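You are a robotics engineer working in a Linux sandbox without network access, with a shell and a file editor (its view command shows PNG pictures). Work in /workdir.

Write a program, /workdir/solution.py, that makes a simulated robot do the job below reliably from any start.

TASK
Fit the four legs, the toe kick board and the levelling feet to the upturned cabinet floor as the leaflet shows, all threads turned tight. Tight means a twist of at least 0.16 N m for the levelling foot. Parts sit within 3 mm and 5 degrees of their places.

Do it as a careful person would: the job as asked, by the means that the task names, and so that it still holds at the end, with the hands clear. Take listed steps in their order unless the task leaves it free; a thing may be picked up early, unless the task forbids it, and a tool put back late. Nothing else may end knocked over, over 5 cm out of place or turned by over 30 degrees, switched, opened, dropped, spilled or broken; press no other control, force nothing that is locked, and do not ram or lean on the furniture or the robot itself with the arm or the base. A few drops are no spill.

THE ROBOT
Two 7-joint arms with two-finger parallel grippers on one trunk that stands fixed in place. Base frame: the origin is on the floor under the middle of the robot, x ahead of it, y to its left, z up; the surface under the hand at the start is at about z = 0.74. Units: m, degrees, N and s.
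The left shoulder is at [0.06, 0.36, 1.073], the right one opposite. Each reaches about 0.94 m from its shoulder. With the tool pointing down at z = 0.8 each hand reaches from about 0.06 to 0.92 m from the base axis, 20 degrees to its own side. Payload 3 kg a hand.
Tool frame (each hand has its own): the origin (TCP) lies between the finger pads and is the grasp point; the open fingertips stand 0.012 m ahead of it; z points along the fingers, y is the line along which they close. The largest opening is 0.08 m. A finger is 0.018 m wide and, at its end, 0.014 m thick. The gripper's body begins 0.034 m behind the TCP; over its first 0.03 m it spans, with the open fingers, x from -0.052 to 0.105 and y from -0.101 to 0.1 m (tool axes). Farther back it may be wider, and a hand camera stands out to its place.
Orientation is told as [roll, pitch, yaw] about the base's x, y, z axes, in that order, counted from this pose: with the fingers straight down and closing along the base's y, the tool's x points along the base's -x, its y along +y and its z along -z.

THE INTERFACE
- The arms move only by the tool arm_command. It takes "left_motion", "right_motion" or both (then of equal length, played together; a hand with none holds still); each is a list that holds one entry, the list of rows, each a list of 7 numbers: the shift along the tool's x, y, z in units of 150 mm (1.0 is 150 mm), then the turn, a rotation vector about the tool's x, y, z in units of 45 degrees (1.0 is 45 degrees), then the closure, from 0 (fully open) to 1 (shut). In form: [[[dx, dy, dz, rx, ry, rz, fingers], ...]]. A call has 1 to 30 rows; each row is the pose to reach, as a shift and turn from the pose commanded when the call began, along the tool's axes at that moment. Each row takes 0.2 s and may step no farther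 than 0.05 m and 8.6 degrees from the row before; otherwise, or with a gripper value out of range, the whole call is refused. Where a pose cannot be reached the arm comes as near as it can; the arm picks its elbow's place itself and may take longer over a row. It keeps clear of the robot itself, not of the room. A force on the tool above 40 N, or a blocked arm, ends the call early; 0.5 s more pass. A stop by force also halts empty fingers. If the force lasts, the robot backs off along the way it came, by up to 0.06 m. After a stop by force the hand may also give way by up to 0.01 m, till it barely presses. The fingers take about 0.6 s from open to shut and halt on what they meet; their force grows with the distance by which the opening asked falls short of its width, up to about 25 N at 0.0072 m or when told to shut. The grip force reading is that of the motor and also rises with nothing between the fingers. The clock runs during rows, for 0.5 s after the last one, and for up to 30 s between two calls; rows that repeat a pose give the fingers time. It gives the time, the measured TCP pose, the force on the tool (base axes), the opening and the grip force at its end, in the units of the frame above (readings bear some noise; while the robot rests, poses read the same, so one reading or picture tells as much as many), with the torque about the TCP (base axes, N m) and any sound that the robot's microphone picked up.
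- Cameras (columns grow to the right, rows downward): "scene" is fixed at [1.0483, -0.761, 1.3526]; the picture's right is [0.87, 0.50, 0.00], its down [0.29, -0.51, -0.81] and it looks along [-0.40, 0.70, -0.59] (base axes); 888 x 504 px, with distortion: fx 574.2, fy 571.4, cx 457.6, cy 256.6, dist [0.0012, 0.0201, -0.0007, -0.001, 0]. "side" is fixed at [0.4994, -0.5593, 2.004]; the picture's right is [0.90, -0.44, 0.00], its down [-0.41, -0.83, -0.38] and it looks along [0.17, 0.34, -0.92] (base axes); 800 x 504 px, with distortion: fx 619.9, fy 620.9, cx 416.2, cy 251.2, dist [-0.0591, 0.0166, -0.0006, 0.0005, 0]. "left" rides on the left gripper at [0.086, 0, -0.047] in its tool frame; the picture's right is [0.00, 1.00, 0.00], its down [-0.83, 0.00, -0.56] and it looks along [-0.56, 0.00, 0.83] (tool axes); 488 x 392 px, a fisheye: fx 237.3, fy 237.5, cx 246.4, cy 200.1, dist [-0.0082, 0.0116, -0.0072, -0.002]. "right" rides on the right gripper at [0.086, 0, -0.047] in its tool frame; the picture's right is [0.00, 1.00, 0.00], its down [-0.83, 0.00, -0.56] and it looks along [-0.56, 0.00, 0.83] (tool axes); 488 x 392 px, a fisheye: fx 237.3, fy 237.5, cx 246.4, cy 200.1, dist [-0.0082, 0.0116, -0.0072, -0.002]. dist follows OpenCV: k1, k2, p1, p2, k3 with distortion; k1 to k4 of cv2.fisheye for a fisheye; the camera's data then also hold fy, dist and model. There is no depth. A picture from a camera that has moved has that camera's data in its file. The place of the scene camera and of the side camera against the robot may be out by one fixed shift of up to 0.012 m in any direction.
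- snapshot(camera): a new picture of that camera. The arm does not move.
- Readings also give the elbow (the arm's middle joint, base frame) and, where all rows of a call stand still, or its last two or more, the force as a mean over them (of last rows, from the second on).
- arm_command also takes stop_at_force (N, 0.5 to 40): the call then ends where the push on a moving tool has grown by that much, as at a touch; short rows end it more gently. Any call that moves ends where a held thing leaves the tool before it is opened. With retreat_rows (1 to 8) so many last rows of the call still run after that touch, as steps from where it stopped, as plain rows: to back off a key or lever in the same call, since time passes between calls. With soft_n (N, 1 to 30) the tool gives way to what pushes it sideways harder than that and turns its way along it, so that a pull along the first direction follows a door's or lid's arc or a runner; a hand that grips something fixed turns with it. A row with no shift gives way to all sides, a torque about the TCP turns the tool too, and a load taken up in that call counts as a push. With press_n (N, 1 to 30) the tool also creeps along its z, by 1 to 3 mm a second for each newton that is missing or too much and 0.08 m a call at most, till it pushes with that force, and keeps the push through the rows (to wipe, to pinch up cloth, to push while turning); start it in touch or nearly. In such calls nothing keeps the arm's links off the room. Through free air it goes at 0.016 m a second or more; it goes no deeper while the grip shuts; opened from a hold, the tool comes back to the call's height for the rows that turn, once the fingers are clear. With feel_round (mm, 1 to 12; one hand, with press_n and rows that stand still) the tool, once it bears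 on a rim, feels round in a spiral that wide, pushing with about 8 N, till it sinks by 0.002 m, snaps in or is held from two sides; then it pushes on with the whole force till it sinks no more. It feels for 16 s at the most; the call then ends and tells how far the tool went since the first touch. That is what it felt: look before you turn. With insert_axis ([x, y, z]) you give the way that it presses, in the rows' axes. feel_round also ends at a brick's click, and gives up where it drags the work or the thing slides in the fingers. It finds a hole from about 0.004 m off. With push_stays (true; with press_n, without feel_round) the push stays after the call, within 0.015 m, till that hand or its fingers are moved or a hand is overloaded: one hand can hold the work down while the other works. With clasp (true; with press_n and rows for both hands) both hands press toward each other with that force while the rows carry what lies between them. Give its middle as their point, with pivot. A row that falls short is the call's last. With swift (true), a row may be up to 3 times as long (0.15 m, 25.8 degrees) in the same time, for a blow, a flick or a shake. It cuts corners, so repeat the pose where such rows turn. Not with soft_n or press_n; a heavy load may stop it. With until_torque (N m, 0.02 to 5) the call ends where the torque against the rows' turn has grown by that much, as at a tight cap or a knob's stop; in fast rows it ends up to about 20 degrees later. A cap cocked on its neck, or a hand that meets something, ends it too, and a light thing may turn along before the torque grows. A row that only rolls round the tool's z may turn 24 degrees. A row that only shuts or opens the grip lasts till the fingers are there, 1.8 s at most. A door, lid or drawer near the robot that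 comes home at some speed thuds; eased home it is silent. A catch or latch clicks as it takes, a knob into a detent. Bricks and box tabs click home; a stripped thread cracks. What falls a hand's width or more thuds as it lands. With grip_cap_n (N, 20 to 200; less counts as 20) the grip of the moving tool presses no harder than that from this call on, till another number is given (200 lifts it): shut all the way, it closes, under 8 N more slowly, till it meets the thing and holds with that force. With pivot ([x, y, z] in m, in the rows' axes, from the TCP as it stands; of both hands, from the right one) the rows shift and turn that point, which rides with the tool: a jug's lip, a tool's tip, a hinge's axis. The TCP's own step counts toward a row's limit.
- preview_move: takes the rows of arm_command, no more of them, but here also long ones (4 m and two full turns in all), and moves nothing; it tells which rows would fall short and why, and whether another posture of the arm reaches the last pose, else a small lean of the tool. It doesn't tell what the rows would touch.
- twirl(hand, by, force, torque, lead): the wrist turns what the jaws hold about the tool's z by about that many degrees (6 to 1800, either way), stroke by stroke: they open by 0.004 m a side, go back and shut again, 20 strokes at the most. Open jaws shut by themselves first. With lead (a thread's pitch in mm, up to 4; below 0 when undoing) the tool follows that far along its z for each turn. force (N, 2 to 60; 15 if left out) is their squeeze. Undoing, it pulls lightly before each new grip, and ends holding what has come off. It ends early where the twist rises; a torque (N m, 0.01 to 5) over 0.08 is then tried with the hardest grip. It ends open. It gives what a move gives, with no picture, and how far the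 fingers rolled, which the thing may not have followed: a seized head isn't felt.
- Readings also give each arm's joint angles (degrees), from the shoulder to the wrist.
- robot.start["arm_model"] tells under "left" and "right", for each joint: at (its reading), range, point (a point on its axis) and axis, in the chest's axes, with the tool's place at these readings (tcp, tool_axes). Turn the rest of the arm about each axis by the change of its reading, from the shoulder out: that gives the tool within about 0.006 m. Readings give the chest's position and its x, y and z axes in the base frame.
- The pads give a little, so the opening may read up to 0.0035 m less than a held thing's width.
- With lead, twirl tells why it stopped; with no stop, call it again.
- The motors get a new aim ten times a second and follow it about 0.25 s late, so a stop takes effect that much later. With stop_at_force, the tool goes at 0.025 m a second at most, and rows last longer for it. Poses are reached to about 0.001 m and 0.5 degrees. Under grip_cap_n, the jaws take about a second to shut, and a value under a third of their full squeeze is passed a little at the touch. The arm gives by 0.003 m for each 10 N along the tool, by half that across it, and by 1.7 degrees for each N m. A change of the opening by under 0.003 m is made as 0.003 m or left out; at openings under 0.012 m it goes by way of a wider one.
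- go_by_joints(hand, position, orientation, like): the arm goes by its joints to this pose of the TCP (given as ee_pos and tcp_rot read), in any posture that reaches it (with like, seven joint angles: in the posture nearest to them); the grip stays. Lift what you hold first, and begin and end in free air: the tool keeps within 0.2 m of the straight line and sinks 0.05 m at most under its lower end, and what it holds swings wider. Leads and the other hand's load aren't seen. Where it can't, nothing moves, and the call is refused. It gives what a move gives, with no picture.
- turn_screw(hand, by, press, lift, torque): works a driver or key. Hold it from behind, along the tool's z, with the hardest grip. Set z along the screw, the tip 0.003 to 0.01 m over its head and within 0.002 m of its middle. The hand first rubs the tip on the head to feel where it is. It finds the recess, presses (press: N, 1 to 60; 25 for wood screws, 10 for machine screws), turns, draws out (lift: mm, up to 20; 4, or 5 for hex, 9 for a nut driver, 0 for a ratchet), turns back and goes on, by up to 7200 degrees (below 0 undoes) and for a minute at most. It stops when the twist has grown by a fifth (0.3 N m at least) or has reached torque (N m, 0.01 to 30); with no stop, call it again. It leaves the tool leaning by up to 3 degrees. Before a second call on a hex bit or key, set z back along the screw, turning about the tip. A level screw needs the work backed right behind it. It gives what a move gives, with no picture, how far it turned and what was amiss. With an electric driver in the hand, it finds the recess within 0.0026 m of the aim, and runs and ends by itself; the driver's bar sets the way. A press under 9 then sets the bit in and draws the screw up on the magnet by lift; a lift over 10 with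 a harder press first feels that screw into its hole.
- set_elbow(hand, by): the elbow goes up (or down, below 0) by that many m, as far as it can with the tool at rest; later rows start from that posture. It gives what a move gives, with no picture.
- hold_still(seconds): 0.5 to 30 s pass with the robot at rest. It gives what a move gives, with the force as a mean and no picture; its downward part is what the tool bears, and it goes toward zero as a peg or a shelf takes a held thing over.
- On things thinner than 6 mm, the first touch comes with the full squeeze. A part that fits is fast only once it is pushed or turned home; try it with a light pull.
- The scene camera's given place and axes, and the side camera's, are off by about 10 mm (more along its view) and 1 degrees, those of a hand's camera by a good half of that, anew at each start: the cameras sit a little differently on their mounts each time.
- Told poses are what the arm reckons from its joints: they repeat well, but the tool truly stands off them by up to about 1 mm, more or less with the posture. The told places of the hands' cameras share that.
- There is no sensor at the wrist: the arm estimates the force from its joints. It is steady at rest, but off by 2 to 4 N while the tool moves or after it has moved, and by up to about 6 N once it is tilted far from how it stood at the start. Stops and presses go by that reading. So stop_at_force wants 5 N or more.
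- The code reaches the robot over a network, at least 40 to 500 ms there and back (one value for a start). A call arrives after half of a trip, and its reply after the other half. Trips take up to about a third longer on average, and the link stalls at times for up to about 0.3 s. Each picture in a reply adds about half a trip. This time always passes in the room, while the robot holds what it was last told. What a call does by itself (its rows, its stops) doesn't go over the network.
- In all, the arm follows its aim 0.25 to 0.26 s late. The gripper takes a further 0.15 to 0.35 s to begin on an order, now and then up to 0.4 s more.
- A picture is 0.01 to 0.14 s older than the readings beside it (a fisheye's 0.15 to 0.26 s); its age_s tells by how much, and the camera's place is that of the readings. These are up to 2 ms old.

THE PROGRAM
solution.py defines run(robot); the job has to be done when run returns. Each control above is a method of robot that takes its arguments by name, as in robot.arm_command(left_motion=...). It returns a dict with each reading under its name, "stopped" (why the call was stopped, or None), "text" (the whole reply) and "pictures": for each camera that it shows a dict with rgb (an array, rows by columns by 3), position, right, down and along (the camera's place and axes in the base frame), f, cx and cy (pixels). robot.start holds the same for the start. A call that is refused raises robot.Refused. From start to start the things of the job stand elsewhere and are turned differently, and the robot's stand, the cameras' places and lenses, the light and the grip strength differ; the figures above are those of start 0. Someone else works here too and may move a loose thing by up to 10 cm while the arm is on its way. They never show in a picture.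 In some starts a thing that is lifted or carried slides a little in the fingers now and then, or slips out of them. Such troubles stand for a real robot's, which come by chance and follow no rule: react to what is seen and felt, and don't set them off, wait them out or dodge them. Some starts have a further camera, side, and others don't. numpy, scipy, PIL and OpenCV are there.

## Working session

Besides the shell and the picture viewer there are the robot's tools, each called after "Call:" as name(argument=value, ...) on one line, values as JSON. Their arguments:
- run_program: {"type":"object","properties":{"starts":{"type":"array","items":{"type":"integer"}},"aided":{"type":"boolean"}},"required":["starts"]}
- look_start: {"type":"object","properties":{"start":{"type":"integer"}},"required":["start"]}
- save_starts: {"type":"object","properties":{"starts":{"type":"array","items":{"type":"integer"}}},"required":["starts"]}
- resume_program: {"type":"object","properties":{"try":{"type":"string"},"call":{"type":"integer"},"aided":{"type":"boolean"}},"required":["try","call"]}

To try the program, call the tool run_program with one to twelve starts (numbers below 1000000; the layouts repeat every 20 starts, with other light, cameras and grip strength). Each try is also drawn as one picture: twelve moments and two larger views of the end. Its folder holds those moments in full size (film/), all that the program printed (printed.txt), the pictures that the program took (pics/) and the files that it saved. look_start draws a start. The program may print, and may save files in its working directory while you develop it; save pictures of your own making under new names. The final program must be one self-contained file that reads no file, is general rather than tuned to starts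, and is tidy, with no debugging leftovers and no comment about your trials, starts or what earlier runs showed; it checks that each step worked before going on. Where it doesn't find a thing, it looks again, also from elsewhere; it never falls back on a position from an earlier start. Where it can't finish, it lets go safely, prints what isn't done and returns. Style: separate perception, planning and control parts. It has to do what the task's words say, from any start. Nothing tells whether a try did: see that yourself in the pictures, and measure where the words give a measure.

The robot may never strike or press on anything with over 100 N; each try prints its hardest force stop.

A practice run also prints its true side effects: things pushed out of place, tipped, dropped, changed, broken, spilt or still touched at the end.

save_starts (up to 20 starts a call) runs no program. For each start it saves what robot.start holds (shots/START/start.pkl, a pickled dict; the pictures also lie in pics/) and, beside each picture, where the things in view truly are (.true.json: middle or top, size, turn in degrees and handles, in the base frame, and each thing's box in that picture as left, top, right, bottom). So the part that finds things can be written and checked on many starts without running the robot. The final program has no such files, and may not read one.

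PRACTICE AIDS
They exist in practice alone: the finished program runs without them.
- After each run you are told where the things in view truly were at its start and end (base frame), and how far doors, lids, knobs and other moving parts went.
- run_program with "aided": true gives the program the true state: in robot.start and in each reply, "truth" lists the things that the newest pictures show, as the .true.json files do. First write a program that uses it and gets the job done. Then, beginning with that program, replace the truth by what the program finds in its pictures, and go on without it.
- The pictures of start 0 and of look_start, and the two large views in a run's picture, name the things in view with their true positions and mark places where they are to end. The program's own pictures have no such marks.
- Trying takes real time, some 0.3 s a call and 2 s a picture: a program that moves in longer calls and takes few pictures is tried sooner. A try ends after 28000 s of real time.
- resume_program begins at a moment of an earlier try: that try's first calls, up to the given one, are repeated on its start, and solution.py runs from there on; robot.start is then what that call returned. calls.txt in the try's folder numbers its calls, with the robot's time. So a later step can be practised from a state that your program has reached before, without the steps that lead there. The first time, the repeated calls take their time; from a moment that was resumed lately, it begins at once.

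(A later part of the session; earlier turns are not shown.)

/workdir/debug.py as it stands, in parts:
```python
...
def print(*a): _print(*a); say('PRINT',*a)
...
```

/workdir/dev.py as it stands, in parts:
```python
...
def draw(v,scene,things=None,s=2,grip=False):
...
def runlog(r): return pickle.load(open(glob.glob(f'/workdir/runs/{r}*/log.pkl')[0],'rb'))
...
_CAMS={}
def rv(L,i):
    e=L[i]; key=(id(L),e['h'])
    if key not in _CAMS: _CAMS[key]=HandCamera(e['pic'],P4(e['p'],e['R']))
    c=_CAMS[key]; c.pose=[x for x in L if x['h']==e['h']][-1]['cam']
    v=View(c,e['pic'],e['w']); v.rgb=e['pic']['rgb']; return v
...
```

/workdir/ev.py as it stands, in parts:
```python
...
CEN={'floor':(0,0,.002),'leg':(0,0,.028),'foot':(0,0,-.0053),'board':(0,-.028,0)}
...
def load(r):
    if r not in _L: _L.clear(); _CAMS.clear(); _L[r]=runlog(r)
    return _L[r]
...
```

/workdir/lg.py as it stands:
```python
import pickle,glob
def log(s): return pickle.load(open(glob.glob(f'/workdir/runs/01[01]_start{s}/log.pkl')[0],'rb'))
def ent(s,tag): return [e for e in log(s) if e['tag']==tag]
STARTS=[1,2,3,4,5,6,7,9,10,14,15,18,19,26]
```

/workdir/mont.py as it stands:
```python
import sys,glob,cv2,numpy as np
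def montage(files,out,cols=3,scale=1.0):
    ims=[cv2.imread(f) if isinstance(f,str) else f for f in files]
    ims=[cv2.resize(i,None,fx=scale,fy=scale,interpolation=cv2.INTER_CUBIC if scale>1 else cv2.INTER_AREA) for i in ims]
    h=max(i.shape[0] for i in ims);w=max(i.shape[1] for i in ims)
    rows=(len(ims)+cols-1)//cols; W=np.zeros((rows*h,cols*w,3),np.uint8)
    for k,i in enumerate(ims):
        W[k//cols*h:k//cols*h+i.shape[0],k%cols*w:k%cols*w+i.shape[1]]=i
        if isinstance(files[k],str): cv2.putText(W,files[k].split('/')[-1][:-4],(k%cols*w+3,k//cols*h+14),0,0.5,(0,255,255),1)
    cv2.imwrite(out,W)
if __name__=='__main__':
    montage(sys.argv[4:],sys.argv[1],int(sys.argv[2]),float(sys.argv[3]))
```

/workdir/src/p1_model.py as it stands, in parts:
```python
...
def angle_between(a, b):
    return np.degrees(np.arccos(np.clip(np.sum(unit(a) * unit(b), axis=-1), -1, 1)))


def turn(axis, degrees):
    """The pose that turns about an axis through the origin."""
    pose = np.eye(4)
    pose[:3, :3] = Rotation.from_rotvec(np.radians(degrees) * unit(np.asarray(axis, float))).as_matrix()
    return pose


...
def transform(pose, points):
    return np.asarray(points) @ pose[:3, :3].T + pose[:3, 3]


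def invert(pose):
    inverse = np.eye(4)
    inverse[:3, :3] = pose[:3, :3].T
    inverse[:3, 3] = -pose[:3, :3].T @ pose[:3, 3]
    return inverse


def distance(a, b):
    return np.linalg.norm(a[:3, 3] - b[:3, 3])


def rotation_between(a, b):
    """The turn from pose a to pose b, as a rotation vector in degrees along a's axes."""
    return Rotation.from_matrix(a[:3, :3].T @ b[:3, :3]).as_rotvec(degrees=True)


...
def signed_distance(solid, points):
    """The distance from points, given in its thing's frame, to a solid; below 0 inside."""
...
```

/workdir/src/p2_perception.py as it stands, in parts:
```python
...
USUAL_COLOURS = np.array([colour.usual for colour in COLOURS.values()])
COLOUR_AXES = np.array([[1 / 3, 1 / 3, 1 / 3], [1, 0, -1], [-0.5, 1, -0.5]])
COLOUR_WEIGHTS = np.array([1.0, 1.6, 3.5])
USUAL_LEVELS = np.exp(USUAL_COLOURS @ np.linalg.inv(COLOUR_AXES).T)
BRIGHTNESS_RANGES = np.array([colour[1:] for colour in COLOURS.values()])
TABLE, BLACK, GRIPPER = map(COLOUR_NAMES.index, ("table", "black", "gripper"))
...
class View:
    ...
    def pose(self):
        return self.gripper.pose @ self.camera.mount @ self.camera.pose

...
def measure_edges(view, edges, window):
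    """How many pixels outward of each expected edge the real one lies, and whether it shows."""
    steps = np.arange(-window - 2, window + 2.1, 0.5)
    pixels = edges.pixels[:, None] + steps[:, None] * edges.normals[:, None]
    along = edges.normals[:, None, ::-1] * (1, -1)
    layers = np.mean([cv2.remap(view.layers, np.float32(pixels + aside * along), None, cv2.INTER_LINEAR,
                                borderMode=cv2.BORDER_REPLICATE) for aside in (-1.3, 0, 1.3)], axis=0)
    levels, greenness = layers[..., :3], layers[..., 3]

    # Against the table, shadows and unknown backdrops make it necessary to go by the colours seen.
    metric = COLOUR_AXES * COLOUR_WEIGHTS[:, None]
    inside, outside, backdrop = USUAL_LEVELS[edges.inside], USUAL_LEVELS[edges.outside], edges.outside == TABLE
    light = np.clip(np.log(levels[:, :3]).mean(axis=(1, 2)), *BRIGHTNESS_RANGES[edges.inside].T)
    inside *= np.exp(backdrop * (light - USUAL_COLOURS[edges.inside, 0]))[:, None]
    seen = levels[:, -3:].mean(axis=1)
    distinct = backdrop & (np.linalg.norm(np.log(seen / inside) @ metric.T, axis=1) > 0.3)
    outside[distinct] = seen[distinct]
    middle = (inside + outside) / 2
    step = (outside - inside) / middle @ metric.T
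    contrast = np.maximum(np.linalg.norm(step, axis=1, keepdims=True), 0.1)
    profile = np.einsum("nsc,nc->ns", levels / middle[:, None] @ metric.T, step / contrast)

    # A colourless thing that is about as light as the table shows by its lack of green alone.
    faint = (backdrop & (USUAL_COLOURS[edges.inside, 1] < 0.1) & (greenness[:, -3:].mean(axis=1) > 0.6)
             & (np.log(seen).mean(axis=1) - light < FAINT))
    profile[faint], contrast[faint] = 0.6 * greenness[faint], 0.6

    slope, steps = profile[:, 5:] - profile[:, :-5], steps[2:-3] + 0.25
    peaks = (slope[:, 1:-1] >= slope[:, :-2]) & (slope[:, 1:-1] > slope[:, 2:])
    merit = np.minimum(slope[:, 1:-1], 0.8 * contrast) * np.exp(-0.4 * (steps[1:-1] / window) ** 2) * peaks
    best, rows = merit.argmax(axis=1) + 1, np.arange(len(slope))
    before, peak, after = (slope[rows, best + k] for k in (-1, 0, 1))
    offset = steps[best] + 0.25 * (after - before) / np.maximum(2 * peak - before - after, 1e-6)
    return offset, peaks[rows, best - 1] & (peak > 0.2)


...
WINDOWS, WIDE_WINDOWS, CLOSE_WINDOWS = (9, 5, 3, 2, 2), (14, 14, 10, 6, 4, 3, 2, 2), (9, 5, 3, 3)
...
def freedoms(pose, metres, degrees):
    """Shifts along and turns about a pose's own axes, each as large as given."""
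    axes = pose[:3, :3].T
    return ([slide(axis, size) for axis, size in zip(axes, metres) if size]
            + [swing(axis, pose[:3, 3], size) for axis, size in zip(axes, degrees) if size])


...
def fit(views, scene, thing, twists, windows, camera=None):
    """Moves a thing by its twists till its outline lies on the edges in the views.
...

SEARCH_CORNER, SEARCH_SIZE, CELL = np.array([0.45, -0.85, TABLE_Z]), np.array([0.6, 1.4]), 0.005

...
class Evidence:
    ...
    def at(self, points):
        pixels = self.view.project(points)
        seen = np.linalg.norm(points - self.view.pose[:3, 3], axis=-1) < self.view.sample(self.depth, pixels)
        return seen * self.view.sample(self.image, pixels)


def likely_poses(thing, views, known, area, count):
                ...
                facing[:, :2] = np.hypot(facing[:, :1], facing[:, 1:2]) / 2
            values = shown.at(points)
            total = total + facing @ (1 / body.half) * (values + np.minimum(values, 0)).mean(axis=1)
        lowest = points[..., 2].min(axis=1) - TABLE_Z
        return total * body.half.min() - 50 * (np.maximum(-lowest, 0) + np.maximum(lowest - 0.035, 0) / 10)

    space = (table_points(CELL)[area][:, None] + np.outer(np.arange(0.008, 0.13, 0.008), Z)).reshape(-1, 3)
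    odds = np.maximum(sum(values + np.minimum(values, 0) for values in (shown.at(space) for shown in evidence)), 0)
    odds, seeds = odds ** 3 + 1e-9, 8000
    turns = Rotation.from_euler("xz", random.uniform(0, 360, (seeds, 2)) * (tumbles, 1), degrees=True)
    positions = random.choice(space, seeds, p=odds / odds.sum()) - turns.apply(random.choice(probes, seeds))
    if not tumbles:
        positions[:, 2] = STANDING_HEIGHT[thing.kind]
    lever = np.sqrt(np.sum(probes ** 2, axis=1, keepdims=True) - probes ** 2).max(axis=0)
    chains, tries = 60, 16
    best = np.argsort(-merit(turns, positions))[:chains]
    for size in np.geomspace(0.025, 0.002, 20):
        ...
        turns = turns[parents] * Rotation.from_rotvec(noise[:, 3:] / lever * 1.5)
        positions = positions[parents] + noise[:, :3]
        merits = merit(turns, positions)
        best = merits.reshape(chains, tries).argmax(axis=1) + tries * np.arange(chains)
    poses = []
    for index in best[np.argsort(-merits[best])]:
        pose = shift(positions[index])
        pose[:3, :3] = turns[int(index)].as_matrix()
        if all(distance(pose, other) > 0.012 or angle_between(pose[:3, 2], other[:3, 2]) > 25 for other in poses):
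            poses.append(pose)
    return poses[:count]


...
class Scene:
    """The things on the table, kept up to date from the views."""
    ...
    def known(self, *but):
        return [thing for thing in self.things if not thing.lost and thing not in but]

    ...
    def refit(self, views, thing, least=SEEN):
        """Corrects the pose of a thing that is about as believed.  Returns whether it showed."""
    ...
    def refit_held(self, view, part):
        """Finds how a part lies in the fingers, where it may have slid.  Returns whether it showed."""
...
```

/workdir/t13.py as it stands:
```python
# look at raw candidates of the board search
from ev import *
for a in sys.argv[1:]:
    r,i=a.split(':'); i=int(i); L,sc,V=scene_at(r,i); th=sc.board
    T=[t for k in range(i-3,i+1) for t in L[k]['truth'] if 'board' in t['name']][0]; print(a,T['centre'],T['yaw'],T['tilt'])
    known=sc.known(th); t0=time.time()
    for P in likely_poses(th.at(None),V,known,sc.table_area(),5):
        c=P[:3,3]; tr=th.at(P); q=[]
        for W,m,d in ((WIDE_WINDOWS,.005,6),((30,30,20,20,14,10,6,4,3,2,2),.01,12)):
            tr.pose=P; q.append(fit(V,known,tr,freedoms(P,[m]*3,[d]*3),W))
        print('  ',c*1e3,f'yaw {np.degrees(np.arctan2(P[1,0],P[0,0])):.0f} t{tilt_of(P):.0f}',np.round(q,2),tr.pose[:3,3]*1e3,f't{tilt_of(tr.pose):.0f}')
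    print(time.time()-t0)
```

View /workdir/pics/m.png

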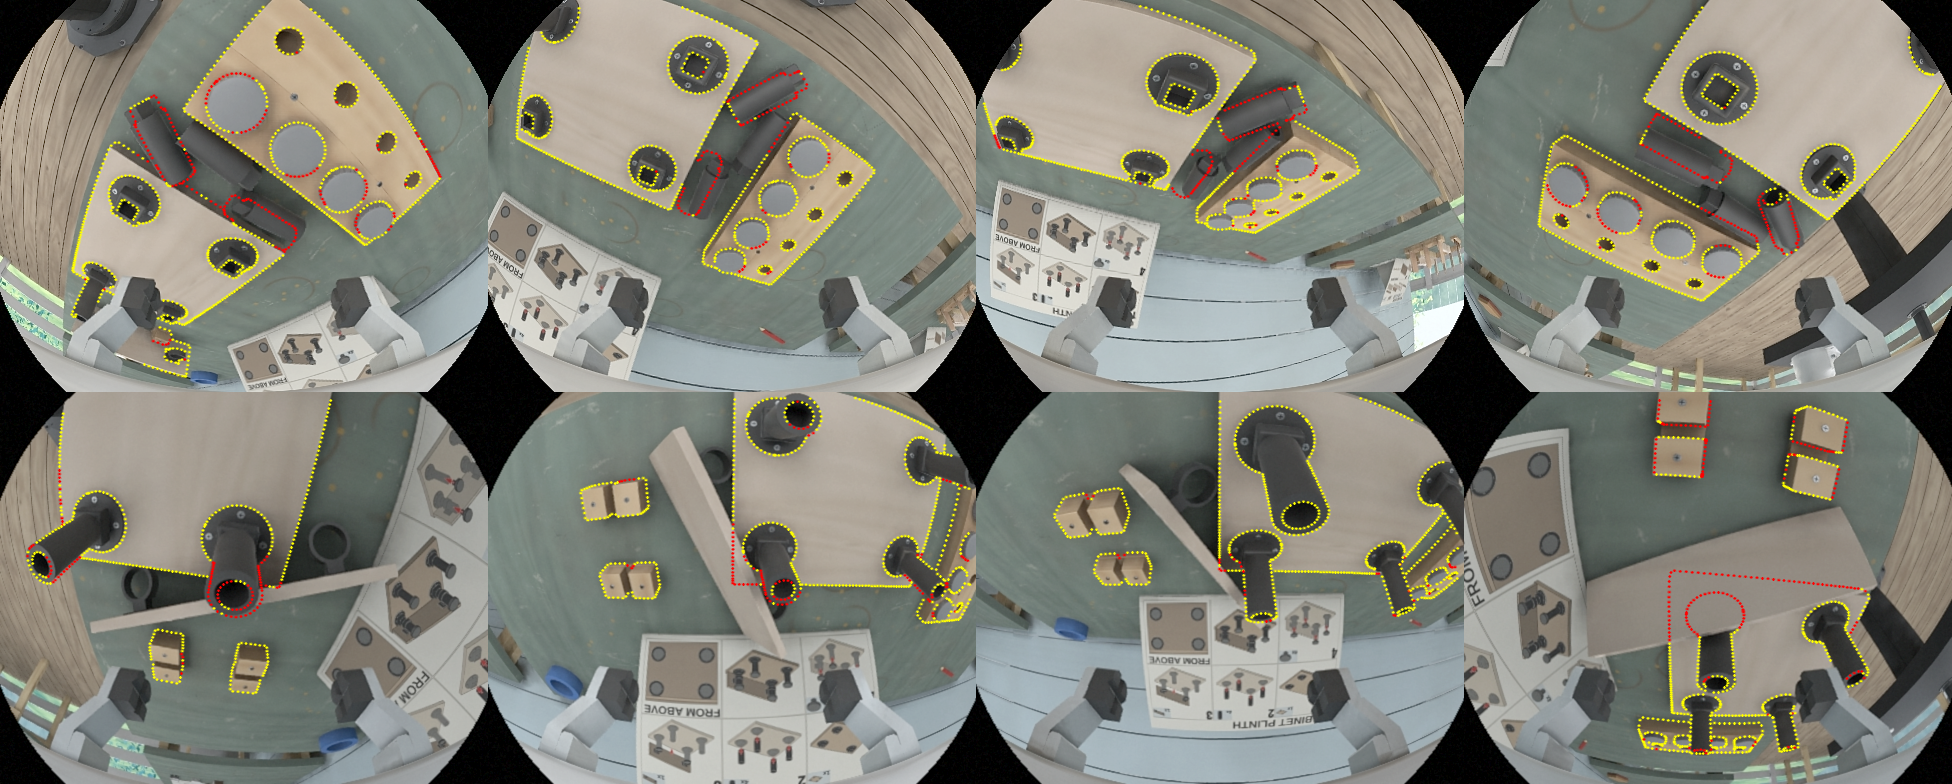

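```bash
cd /workdir && python t13.py 019_start5:120; sed -i 's/seeds = odds \*\* 3 + 1e-9, 8000/seeds = odds ** 2 + 1e-9, 8000/' src/p2_perception.py; python t13.py 019_start5:120
```

```text
019_start5:120 [0.769, -0.343, 0.765] -156.0 36
   [ 975.98 -330.37  756.65] yaw 94 t97 [0.39 0.4 ] [ 979.93 -357.18  759.78] t75
   [ 976.68 -320.68  754.05] yaw -89 t89 [0.37 0.41] [ 979.96 -357.29  760.85] t109
   [ 979.33 -343.71  750.83] yaw 96 t86 [0.42 0.41] [ 979.89 -357.78  761.22] t70
   [ 965.41 -319.94  765.36] yaw -82 t83 [0.39 0.41] [ 979.47 -357.23  761.26] t107
   [ 972.44 -346.81  761.2 ] yaw 100 t87 [0.31 0.27] [ 970.81 -363.47  773.66] t111
2.7454347610473633
019_start5:120 [0.769, -0.343, 0.765] -156.0 36
   [ 976.07 -330.8   756.18] yaw 94 t96 [0.39 0.41] [ 979.83 -357.55  761.18] t70
   [ 979.29 -346.09  754.88] yaw 96 t93 [0.41 0.41] [ 979.86 -357.76  761.14] t71
   [ 967.36 -322.27  759.84] yaw -80 t87 [0.38 0.4 ] [ 979.78 -357.24  761.22] t109
   [ 971.43 -337.94  758.73] yaw -83 t85 [0.4 0.4] [ 980.03 -357.37  759.69] t105
   [ 973.74 -298.52  761.63] yaw 87 t89 [0.34 0.33] [ 979.13 -290.39  757.42] t103
2.620678424835205
```

```bash
cd /workdir && python - <<'EOF'
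p='src/p2_perception.py'; s=open(p).read()
s=s.replace("np.array([0.6, 1.4]), 0.005","np.array([0.5, 1.4]), 0.005")
s=s.replace('''        if all(distance(pose, other) > 0.012 or angle_between(pose[:3, 2], other[:3, 2]) > 25 for other in poses):
''','''        if all(np.abs(signed_distance(body, transform(invert(other) @ pose, probes))).max() > 0.01 + lever.max() / 10
               for other in poses):
''')
s=s.replace("odds, seeds = odds ** 2 + 1e-9, 8000","odds, seeds = odds ** 2 + 1e-9, 12000")
open(p,'w').write(s)
EOF
python t13.py 019_start5:120
cat > ev3.py <<'EOF'
# replay refit of feet/legs/board in all views of runs: quality and error against truth
from ev import *
import dev
Q=[]; f0=dev.fit
def f(*a,**k): q=f0(*a,**k); Q.append(q); return q
dev.fit=f
res={}
for r in sys.argv[1:]:
    L=runlog(r); txt=open(glob.glob(f'runs/{r}/out.txt')[0]).read(); dev._CAMS.clear()
    for m in re.finditer(r'v(\d+) (refit|held) (leg|foot|board|floor|rack) True q[\d.]+/\d+ \[\s*([-\d.]+)\s+([-\d.]+)\s+([-\d.]+)',txt):
        i=int(m[1]); kind=m[3]; c=np.array([float(x) for x in m.groups()[3:]])/1e3
        if i<8 or kind=='rack': continue
        sc=Scene()
        for t,p,l in zip(sc.things,L[i]['poses'],L[i]['lost']): t.pose,t.lost=p,l
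        th=min([t for t in sc.known() if t.kind==kind],key=lambda t:np.linalg.norm(transform(t.pose,CEN[kind])-c)); Q.clear()
        if m[2]=='refit':
            th.place=sc.stands['leg'][0] if kind!='floor' else None
            multi=L[i]['w']>.078 and L[i-3]['w']>.078
            sc.refit([rv(L,k) for k in range(i-3*multi,i+1)],th,0)
        else: sc.refit_held(rv(L,i),th)
        T=[t for t in L[i]['truth'] if kind in t['name']]
        if not T: continue
        c=transform(th.pose,CEN[kind]); e=min((c-t['centre'] for t in T),key=np.linalg.norm)*1e3
        if np.linalg.norm(e)<15: res.setdefault((m[2],kind),[]).append([max(Q),*e])
for k,v in sorted(res.items()):
    v=np.array(v); print(k,len(v),'q min/10%/med',np.percentile(v[:,0],[0,10,50]),'rms',np.sqrt((v[:,1:]**2).mean(0)),'max',abs(v[:,1:]).max(0))
EOF
time python ev3.py 020_start15 020_start14 020_start3
```

```text
019_start5:120 [0.769, -0.343, 0.765] -156.0 36
   [ 780.12 -361.92  777.81] yaw 24 t40 [0.57 0.57] [ 779.29 -363.05  780.32] t36
   [ 813.65 -347.61  779.16] yaw 23 t40 [0.48 0.48] [ 806.93 -350.73  780.28] t36
   [ 748.67 -375.54  781.42] yaw -157 t142 [0.47 0.47] [ 751.38 -375.46  780.37] t144
   [ 839.53 -335.29  776.89] yaw -157 t140 [0.43 0.43] [ 838.95 -336.52  780.24] t144
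   [ 869.06 -326.28  775.61] yaw 22 t42 [0.38 0.39] [ 849.93 -331.66  780.19] t36
3.1187686920166016
('held', 'board') 12 q min/10%/med [0.46 0.61 0.91] rms [1.08 1.54 0.77] max [2.15 2.71 1.26]
('held', 'foot') 49 q min/10%/med [0.62 0.72 0.88] rms [0.8  1.11 0.78] max [2.48 2.4  1.75]
('held', 'leg') 52 q min/10%/med [0.78 0.88 0.93] rms [0.89 1.14 0.98] max [2.07 2.24 2.06]
('refit', 'board') 9 q min/10%/med [0.81 0.82 0.89] rms [0.75 1.42 1.27] max [1.36 2.25 2.65]
('refit', 'floor') 125 q min/10%/med [0.71 0.87 0.96] rms [0.98 1.07 0.73] max [2.65 2.99 1.55]
('refit', 'foot') 61 q min/10%/med [0.54 0.63 0.83] rms [0.98 0.95 0.63] max [2.32 3.03 1.52]
('refit', 'leg') 57 q min/10%/med [0.76 0.8  0.91] rms [1.   0.98 0.61] max [2.6  2.67 1.31]
real	0m15.969s
user	0m16.212s
sys	0m0.276s
```

```bash
cd /workdir && cp src/p2_perception.py /tmp/p2_before.py && python - <<'EOF'
p='src/p2_perception.py'; s=open(p).read()
a=s.index("    # Against the table, shadows and"); b=s.index("    middle = (inside + outside) / 2")
s=s[:a]+'''    def as_lit(colours, samples):
        light = np.clip(np.log(samples).mean(axis=(1, 2)), *BRIGHTNESS_RANGES[colours].T)
        return USUAL_LEVELS[colours] * np.exp(light - USUAL_COLOURS[colours, 0])[:, None], light

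    # Where the table is expected, something unknown may show instead.
    metric = COLOUR_AXES * COLOUR_WEIGHTS[:, None]
    (inside, light), (outside, _) = as_lit(edges.inside, levels[:, :3]), as_lit(edges.outside, levels[:, -3:])
    seen, backdrop = levels[:, -3:].mean(axis=1), edges.outside == TABLE
    distinct = backdrop & (np.linalg.norm(np.log(seen / inside) @ metric.T, axis=1) > 0.3)
    outside[distinct] = seen[distinct]
'''+s[b:]
open(p,'w').write(s)
EOF
python ev3.py 020_start15 020_start14 020_start3; sed -i 's/(peak > 0.2)/(peak > np.minimum(0.2, 0.36 * contrast[:, 0]))/' src/p2_perception.py;  python ev3.py 020_start15 020_start14 020_start3; grep "held board" runs/020_start{3,14,15}/out.txt | sed 's/  */ /g' | cut -c1-140
```

```text
('held', 'board') 12 q min/10%/med [0.46 0.59 0.9 ] rms [1.08 1.54 0.83] max [2.16 2.71 1.27]
('held', 'foot') 49 q min/10%/med [0.62 0.76 0.92] rms [0.8  1.13 0.79] max [2.48 2.4  1.75]
('held', 'leg') 52 q min/10%/med [0.78 0.89 0.94] rms [0.89 1.14 0.98] max [2.07 2.24 2.06]
('refit', 'board') 9 q min/10%/med [0.8  0.82 0.89] rms [0.76 1.42 1.24] max [1.31 2.31 2.58]
('refit', 'floor') 125 q min/10%/med [0.7  0.86 0.97] rms [0.98 1.07 0.73] max [2.65 3.02 1.53]
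('refit', 'foot') 61 q min/10%/med [0.74 0.81 0.88] rms [0.95 0.96 0.65] max [2.48 3.3  1.54]
('refit', 'leg') 57 q min/10%/med [0.73 0.81 0.93] rms [0.98 0.97 0.65] max [2.44 2.65 1.69]
('held', 'board') 12 q min/10%/med [0.7  0.71 0.9 ] rms [1.08 1.54 0.8 ] max [2.17 2.71 1.26]
('held', 'foot') 49 q min/10%/med [0.68 0.81 0.93] rms [0.8  1.13 0.79] max [2.48 2.4  1.75]
('held', 'leg') 52 q min/10%/med [0.78 0.89 0.94] rms [0.89 1.14 0.98] max [2.07 2.24 2.07]
('refit', 'board') 9 q min/10%/med [0.82 0.84 0.9 ] rms [0.8  1.41 1.28] max [1.32 2.31 2.6 ]
('refit', 'floor') 125 q min/10%/med [0.71 0.87 0.97] rms [0.98 1.07 0.73] max [2.65 3.02 1.54]
('refit', 'foot') 61 q min/10%/med [0.78 0.83 0.9 ] rms [0.95 0.95 0.65] max [2.49 3.29 1.55]
('refit', 'leg') 57 q min/10%/med [0.74 0.83 0.93] rms [0.98 0.98 0.64] max [2.44 2.7  1.69]
runs/020_start3/out.txt: 263.7 v43 held board True q0.96/2 [ 759.6 -473. 833.2] err[-0.4 -0. 0.2] y-178.9/-180 t0.7/1 in tool [-0.4 -0.3 24.
runs/020_start3/out.txt: 270.2 v44 held board True q0.96/2 [ 781.7 -195.5 889.5] err[0.7 2.5 0.5] y-90.2/-91 t0.1/0 in tool [-0.4 -0.3 24.8]
runs/020_start3/out.txt: 272.2 v45 held board True q0.96/2 [ 781.6 -198.9 865.6] err[0.6 2.1 0.6] y-89.7/-90 t0.1/0 in tool [-0.4 -0.2 24.8]
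runs/020_start3/out.txt: 281.3 v46 held board True q0.91/2 [ 784.1 -196.3 804.1] err[1.1 2.7 1.1] y-90.1/-91 t1.5/1 in tool [-0.3 -0.3 24.6]
runs/020_start14/out.txt: 241.2 v39 held board True q0.81/32 [ 760.6 -471.6 831.9] err[0.6 1.4 0.9] y179.0/179 t2.3/2 in tool [ 0. 0. 25.9]
runs/020_start14/out.txt: 248.4 v40 held board True q0.55/32 [ 782.8 -220.6 888. ] err[-2.2 -0.6 -0. ] y-90.1/-90 t0.2/1 in tool [ 0. 0.1 26
runs/020_start14/out.txt: 251.0 v41 held board True q0.65/32 [ 782.9 -218.5 864.7] err[-2.1 -0.5 -0.3] y-90.1/-90 t0.2/0 in tool [ 0. 0.1 26
runs/020_start14/out.txt: 259.7 v42 held board True q0.45/32 [ 783.7 -220.7 803. ] err[-1.3 -0.7 -1. ] y-90.2/-90 t1.7/1 in tool [ 0.1 0.1 2
runs/020_start15/out.txt: 269.6 v41 held board True q0.80/32 [ 760.3 -472.7 832.9] err[0.3 0.3 0.9] y-179.5/-180 t1.3/1 in tool [-1.1 -0.2 2
runs/020_start15/out.txt: 276.7 v42 held board True q0.93/2 [ 791.5 -224.9 889.9] err[-0.5 1.1 0.9] y-94.9/-95 t0.2/1 in tool [-1.1 -0.2 27.
runs/020_start15/out.txt: 278.6 v43 held board True q0.97/2 [ 792.8 -226.4 865.4] err[-0.2 1.6 0.4] y-94.9/-95 t0.2/1 in tool [-1.1 -0.2 27.
runs/020_start15/out.txt: 285.2 v44 held board True q0.89/2 [ 793.5 -225.1 804.3] err[-0.5 1.9 1.3] y-95.2/-95 t1.6/1 in tool [-1. -0.2 26.9
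```

```bash
cd /workdir && python - <<'EOF'
from ev import *
ims=[]
for r,ids in (('020_start14',(39,41,42)),('020_start26',(65,91)),('020_start3',(45,))):
  for i in ids:
    L=load(r); sc=Scene()
    for t,p,l in zip(sc.things,L[i]['poses'],L[i]['lost']): t.pose,t.lost=p,l
    v=rv(L,i); sc.refit_held(v,sc.board); ims.append(draw(v,sc.known(),[sc.board],s=1.3))
mont.montage(ims,'pics/m.png',3,1)
EOF
```

```text
(no output)
```

View /workdir/pics/m.png

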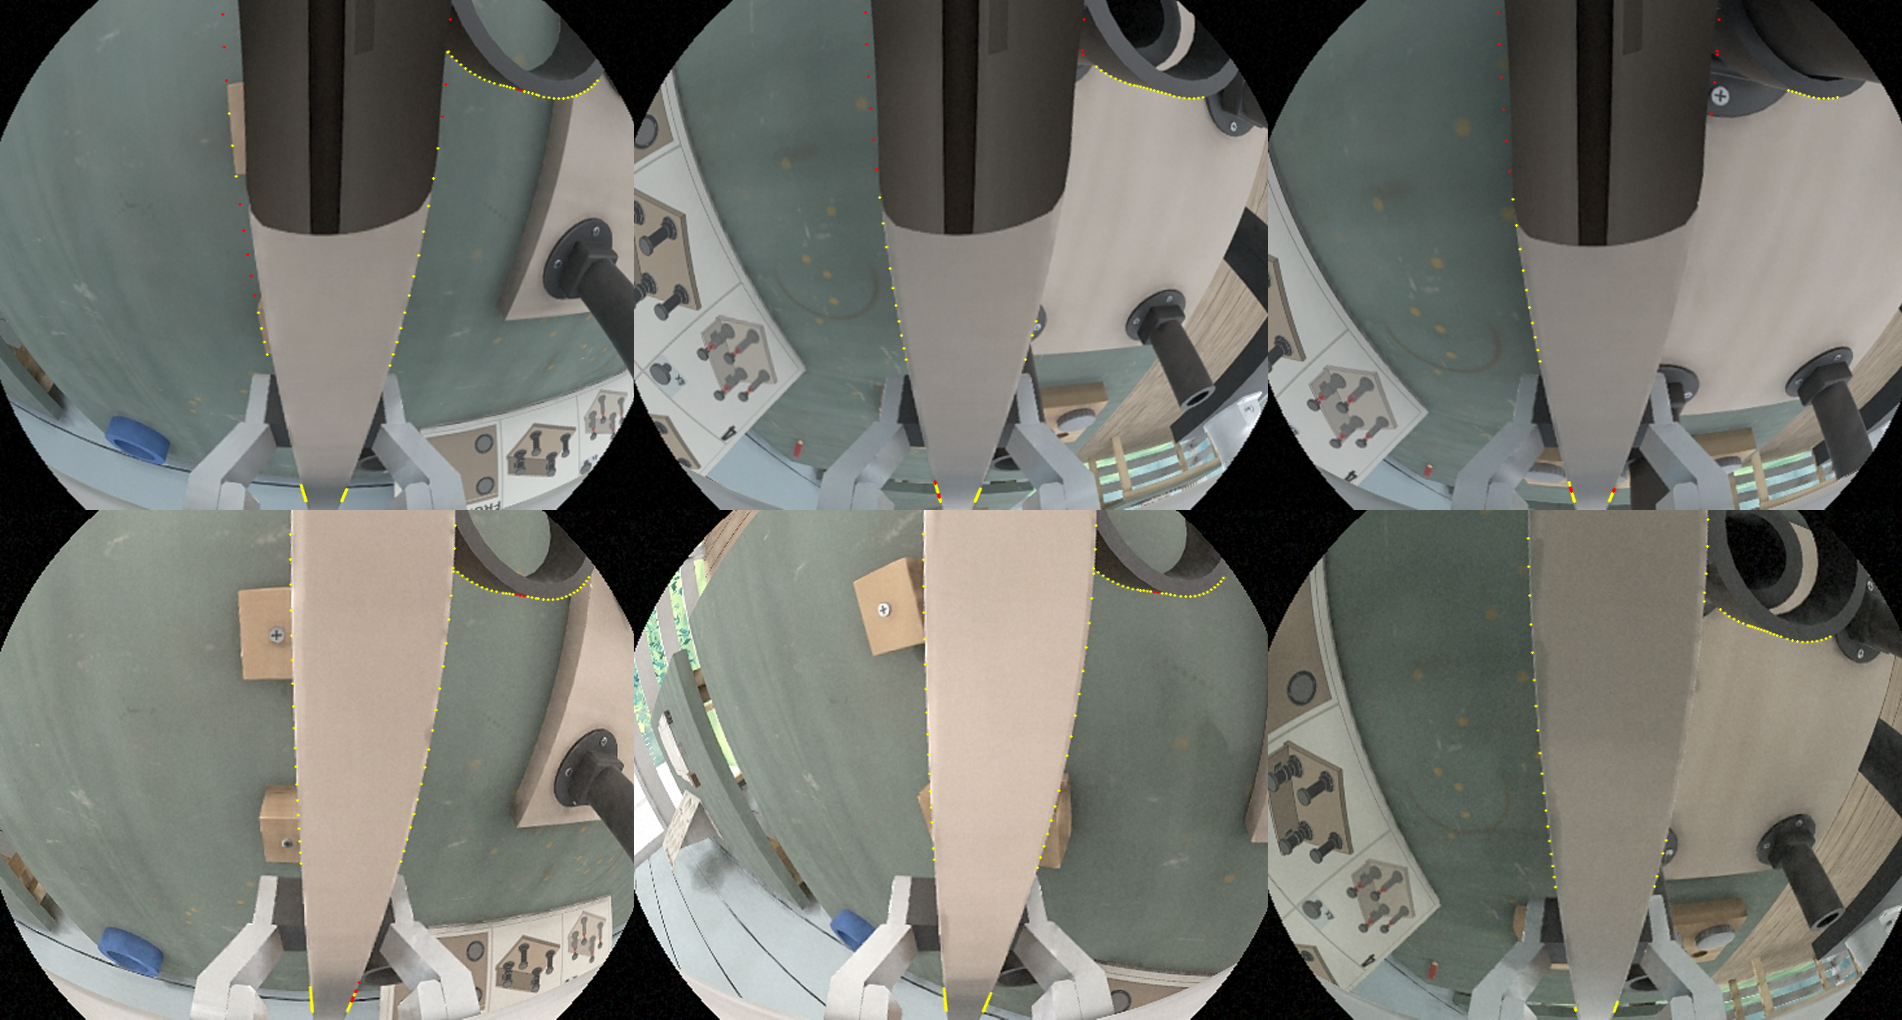

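```bash
cd /workdir && python - <<'EOF'
from ev import *
import dev
Q=[]; f0=dev.fit
def f(*a,**k): q=f0(*a,**k); Q.append(q); return q
dev.fit=f
for r,ids in (('020_start14',(39,41)),('020_start26',(65,91)),('020_start3',(43,45)),('020_start15',(41,42))):
  for i in ids:
    L=load(r); sc=Scene()
    for t,p,l in zip(sc.things,L[i]['poses'],L[i]['lost']): t.pose,t.lost=p,l
    v=rv(L,i); P=sc.board.pose; out=[]; tool=v.gripper.pose
    for F in (np.eye(4),turn(Y,180)):
        tr=sc.board.at(P@F); q=fit([v],sc.known(sc.board),tr,freedoms(tool,(0.002, 0.0007, 0.003), (0.3, 2.5, 0.3)),CLOSE_WINDOWS+(2,2))
        out.append(f'{q:.2f} {transform(invert(tool),tr.pose[:3,3])*1e3} {rotation_between(P@F,tr.pose)}')
    print(r,i,out)
EOF
```

```text
020_start14 39 ['0.81 [ 0.02 -0.01 25.81] [ 0.34 -1.79 -0.32]', '0.63 [ 0.08  0.27 25.86] [ 0.03 -1.83  0.34]']
020_start14 41 ['0.79 [ 0.06  0.14 25.99] [-0.09  0.21 -0.04]', '0.69 [ 0.15  0.16 25.81] [ 0.08 -0.26  0.18]']
020_start26 65 ['0.88 [-0.28 -0.2  25.85] [-0.27  0.39  0.48]', '0.67 [ 0.2  -0.26 25.01] [ 0.1  -1.64 -0.31]']
020_start26 91 ['0.95 [ 0.57 -0.27 24.7 ] [-0.12  0.38  0.5 ]', '0.79 [ 0.69 -0.24 24.18] [ 0.09 -1.4  -0.35]']
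020_start3 43 ['0.92 [-0.47 -0.13 25.05] [-0.31  0.44  0.59]', '0.67 [ 0.34 -0.19 24.67] [ 0.07 -1.7  -0.22]']
020_start3 45 ['0.96 [-0.47 -0.13 24.6 ] [-0.02  0.11  0.07]', '0.79 [-0.43 -0.1  24.64] [ 0.06  0.09 -0.07]']
020_start15 41 ['0.78 [-1.12 -0.11 26.72] [0.11 0.65 0.22]', '0.71 [-1.05  0.3  24.63] [-0.09  0.08 -0.1 ]']
020_start15 42 ['0.94 [-1.1  -0.21 26.66] [-0.    0.31  0.02]', '0.87 [-1.08 -0.22 26.65] [-0.01  0.32 -0.02]']
```

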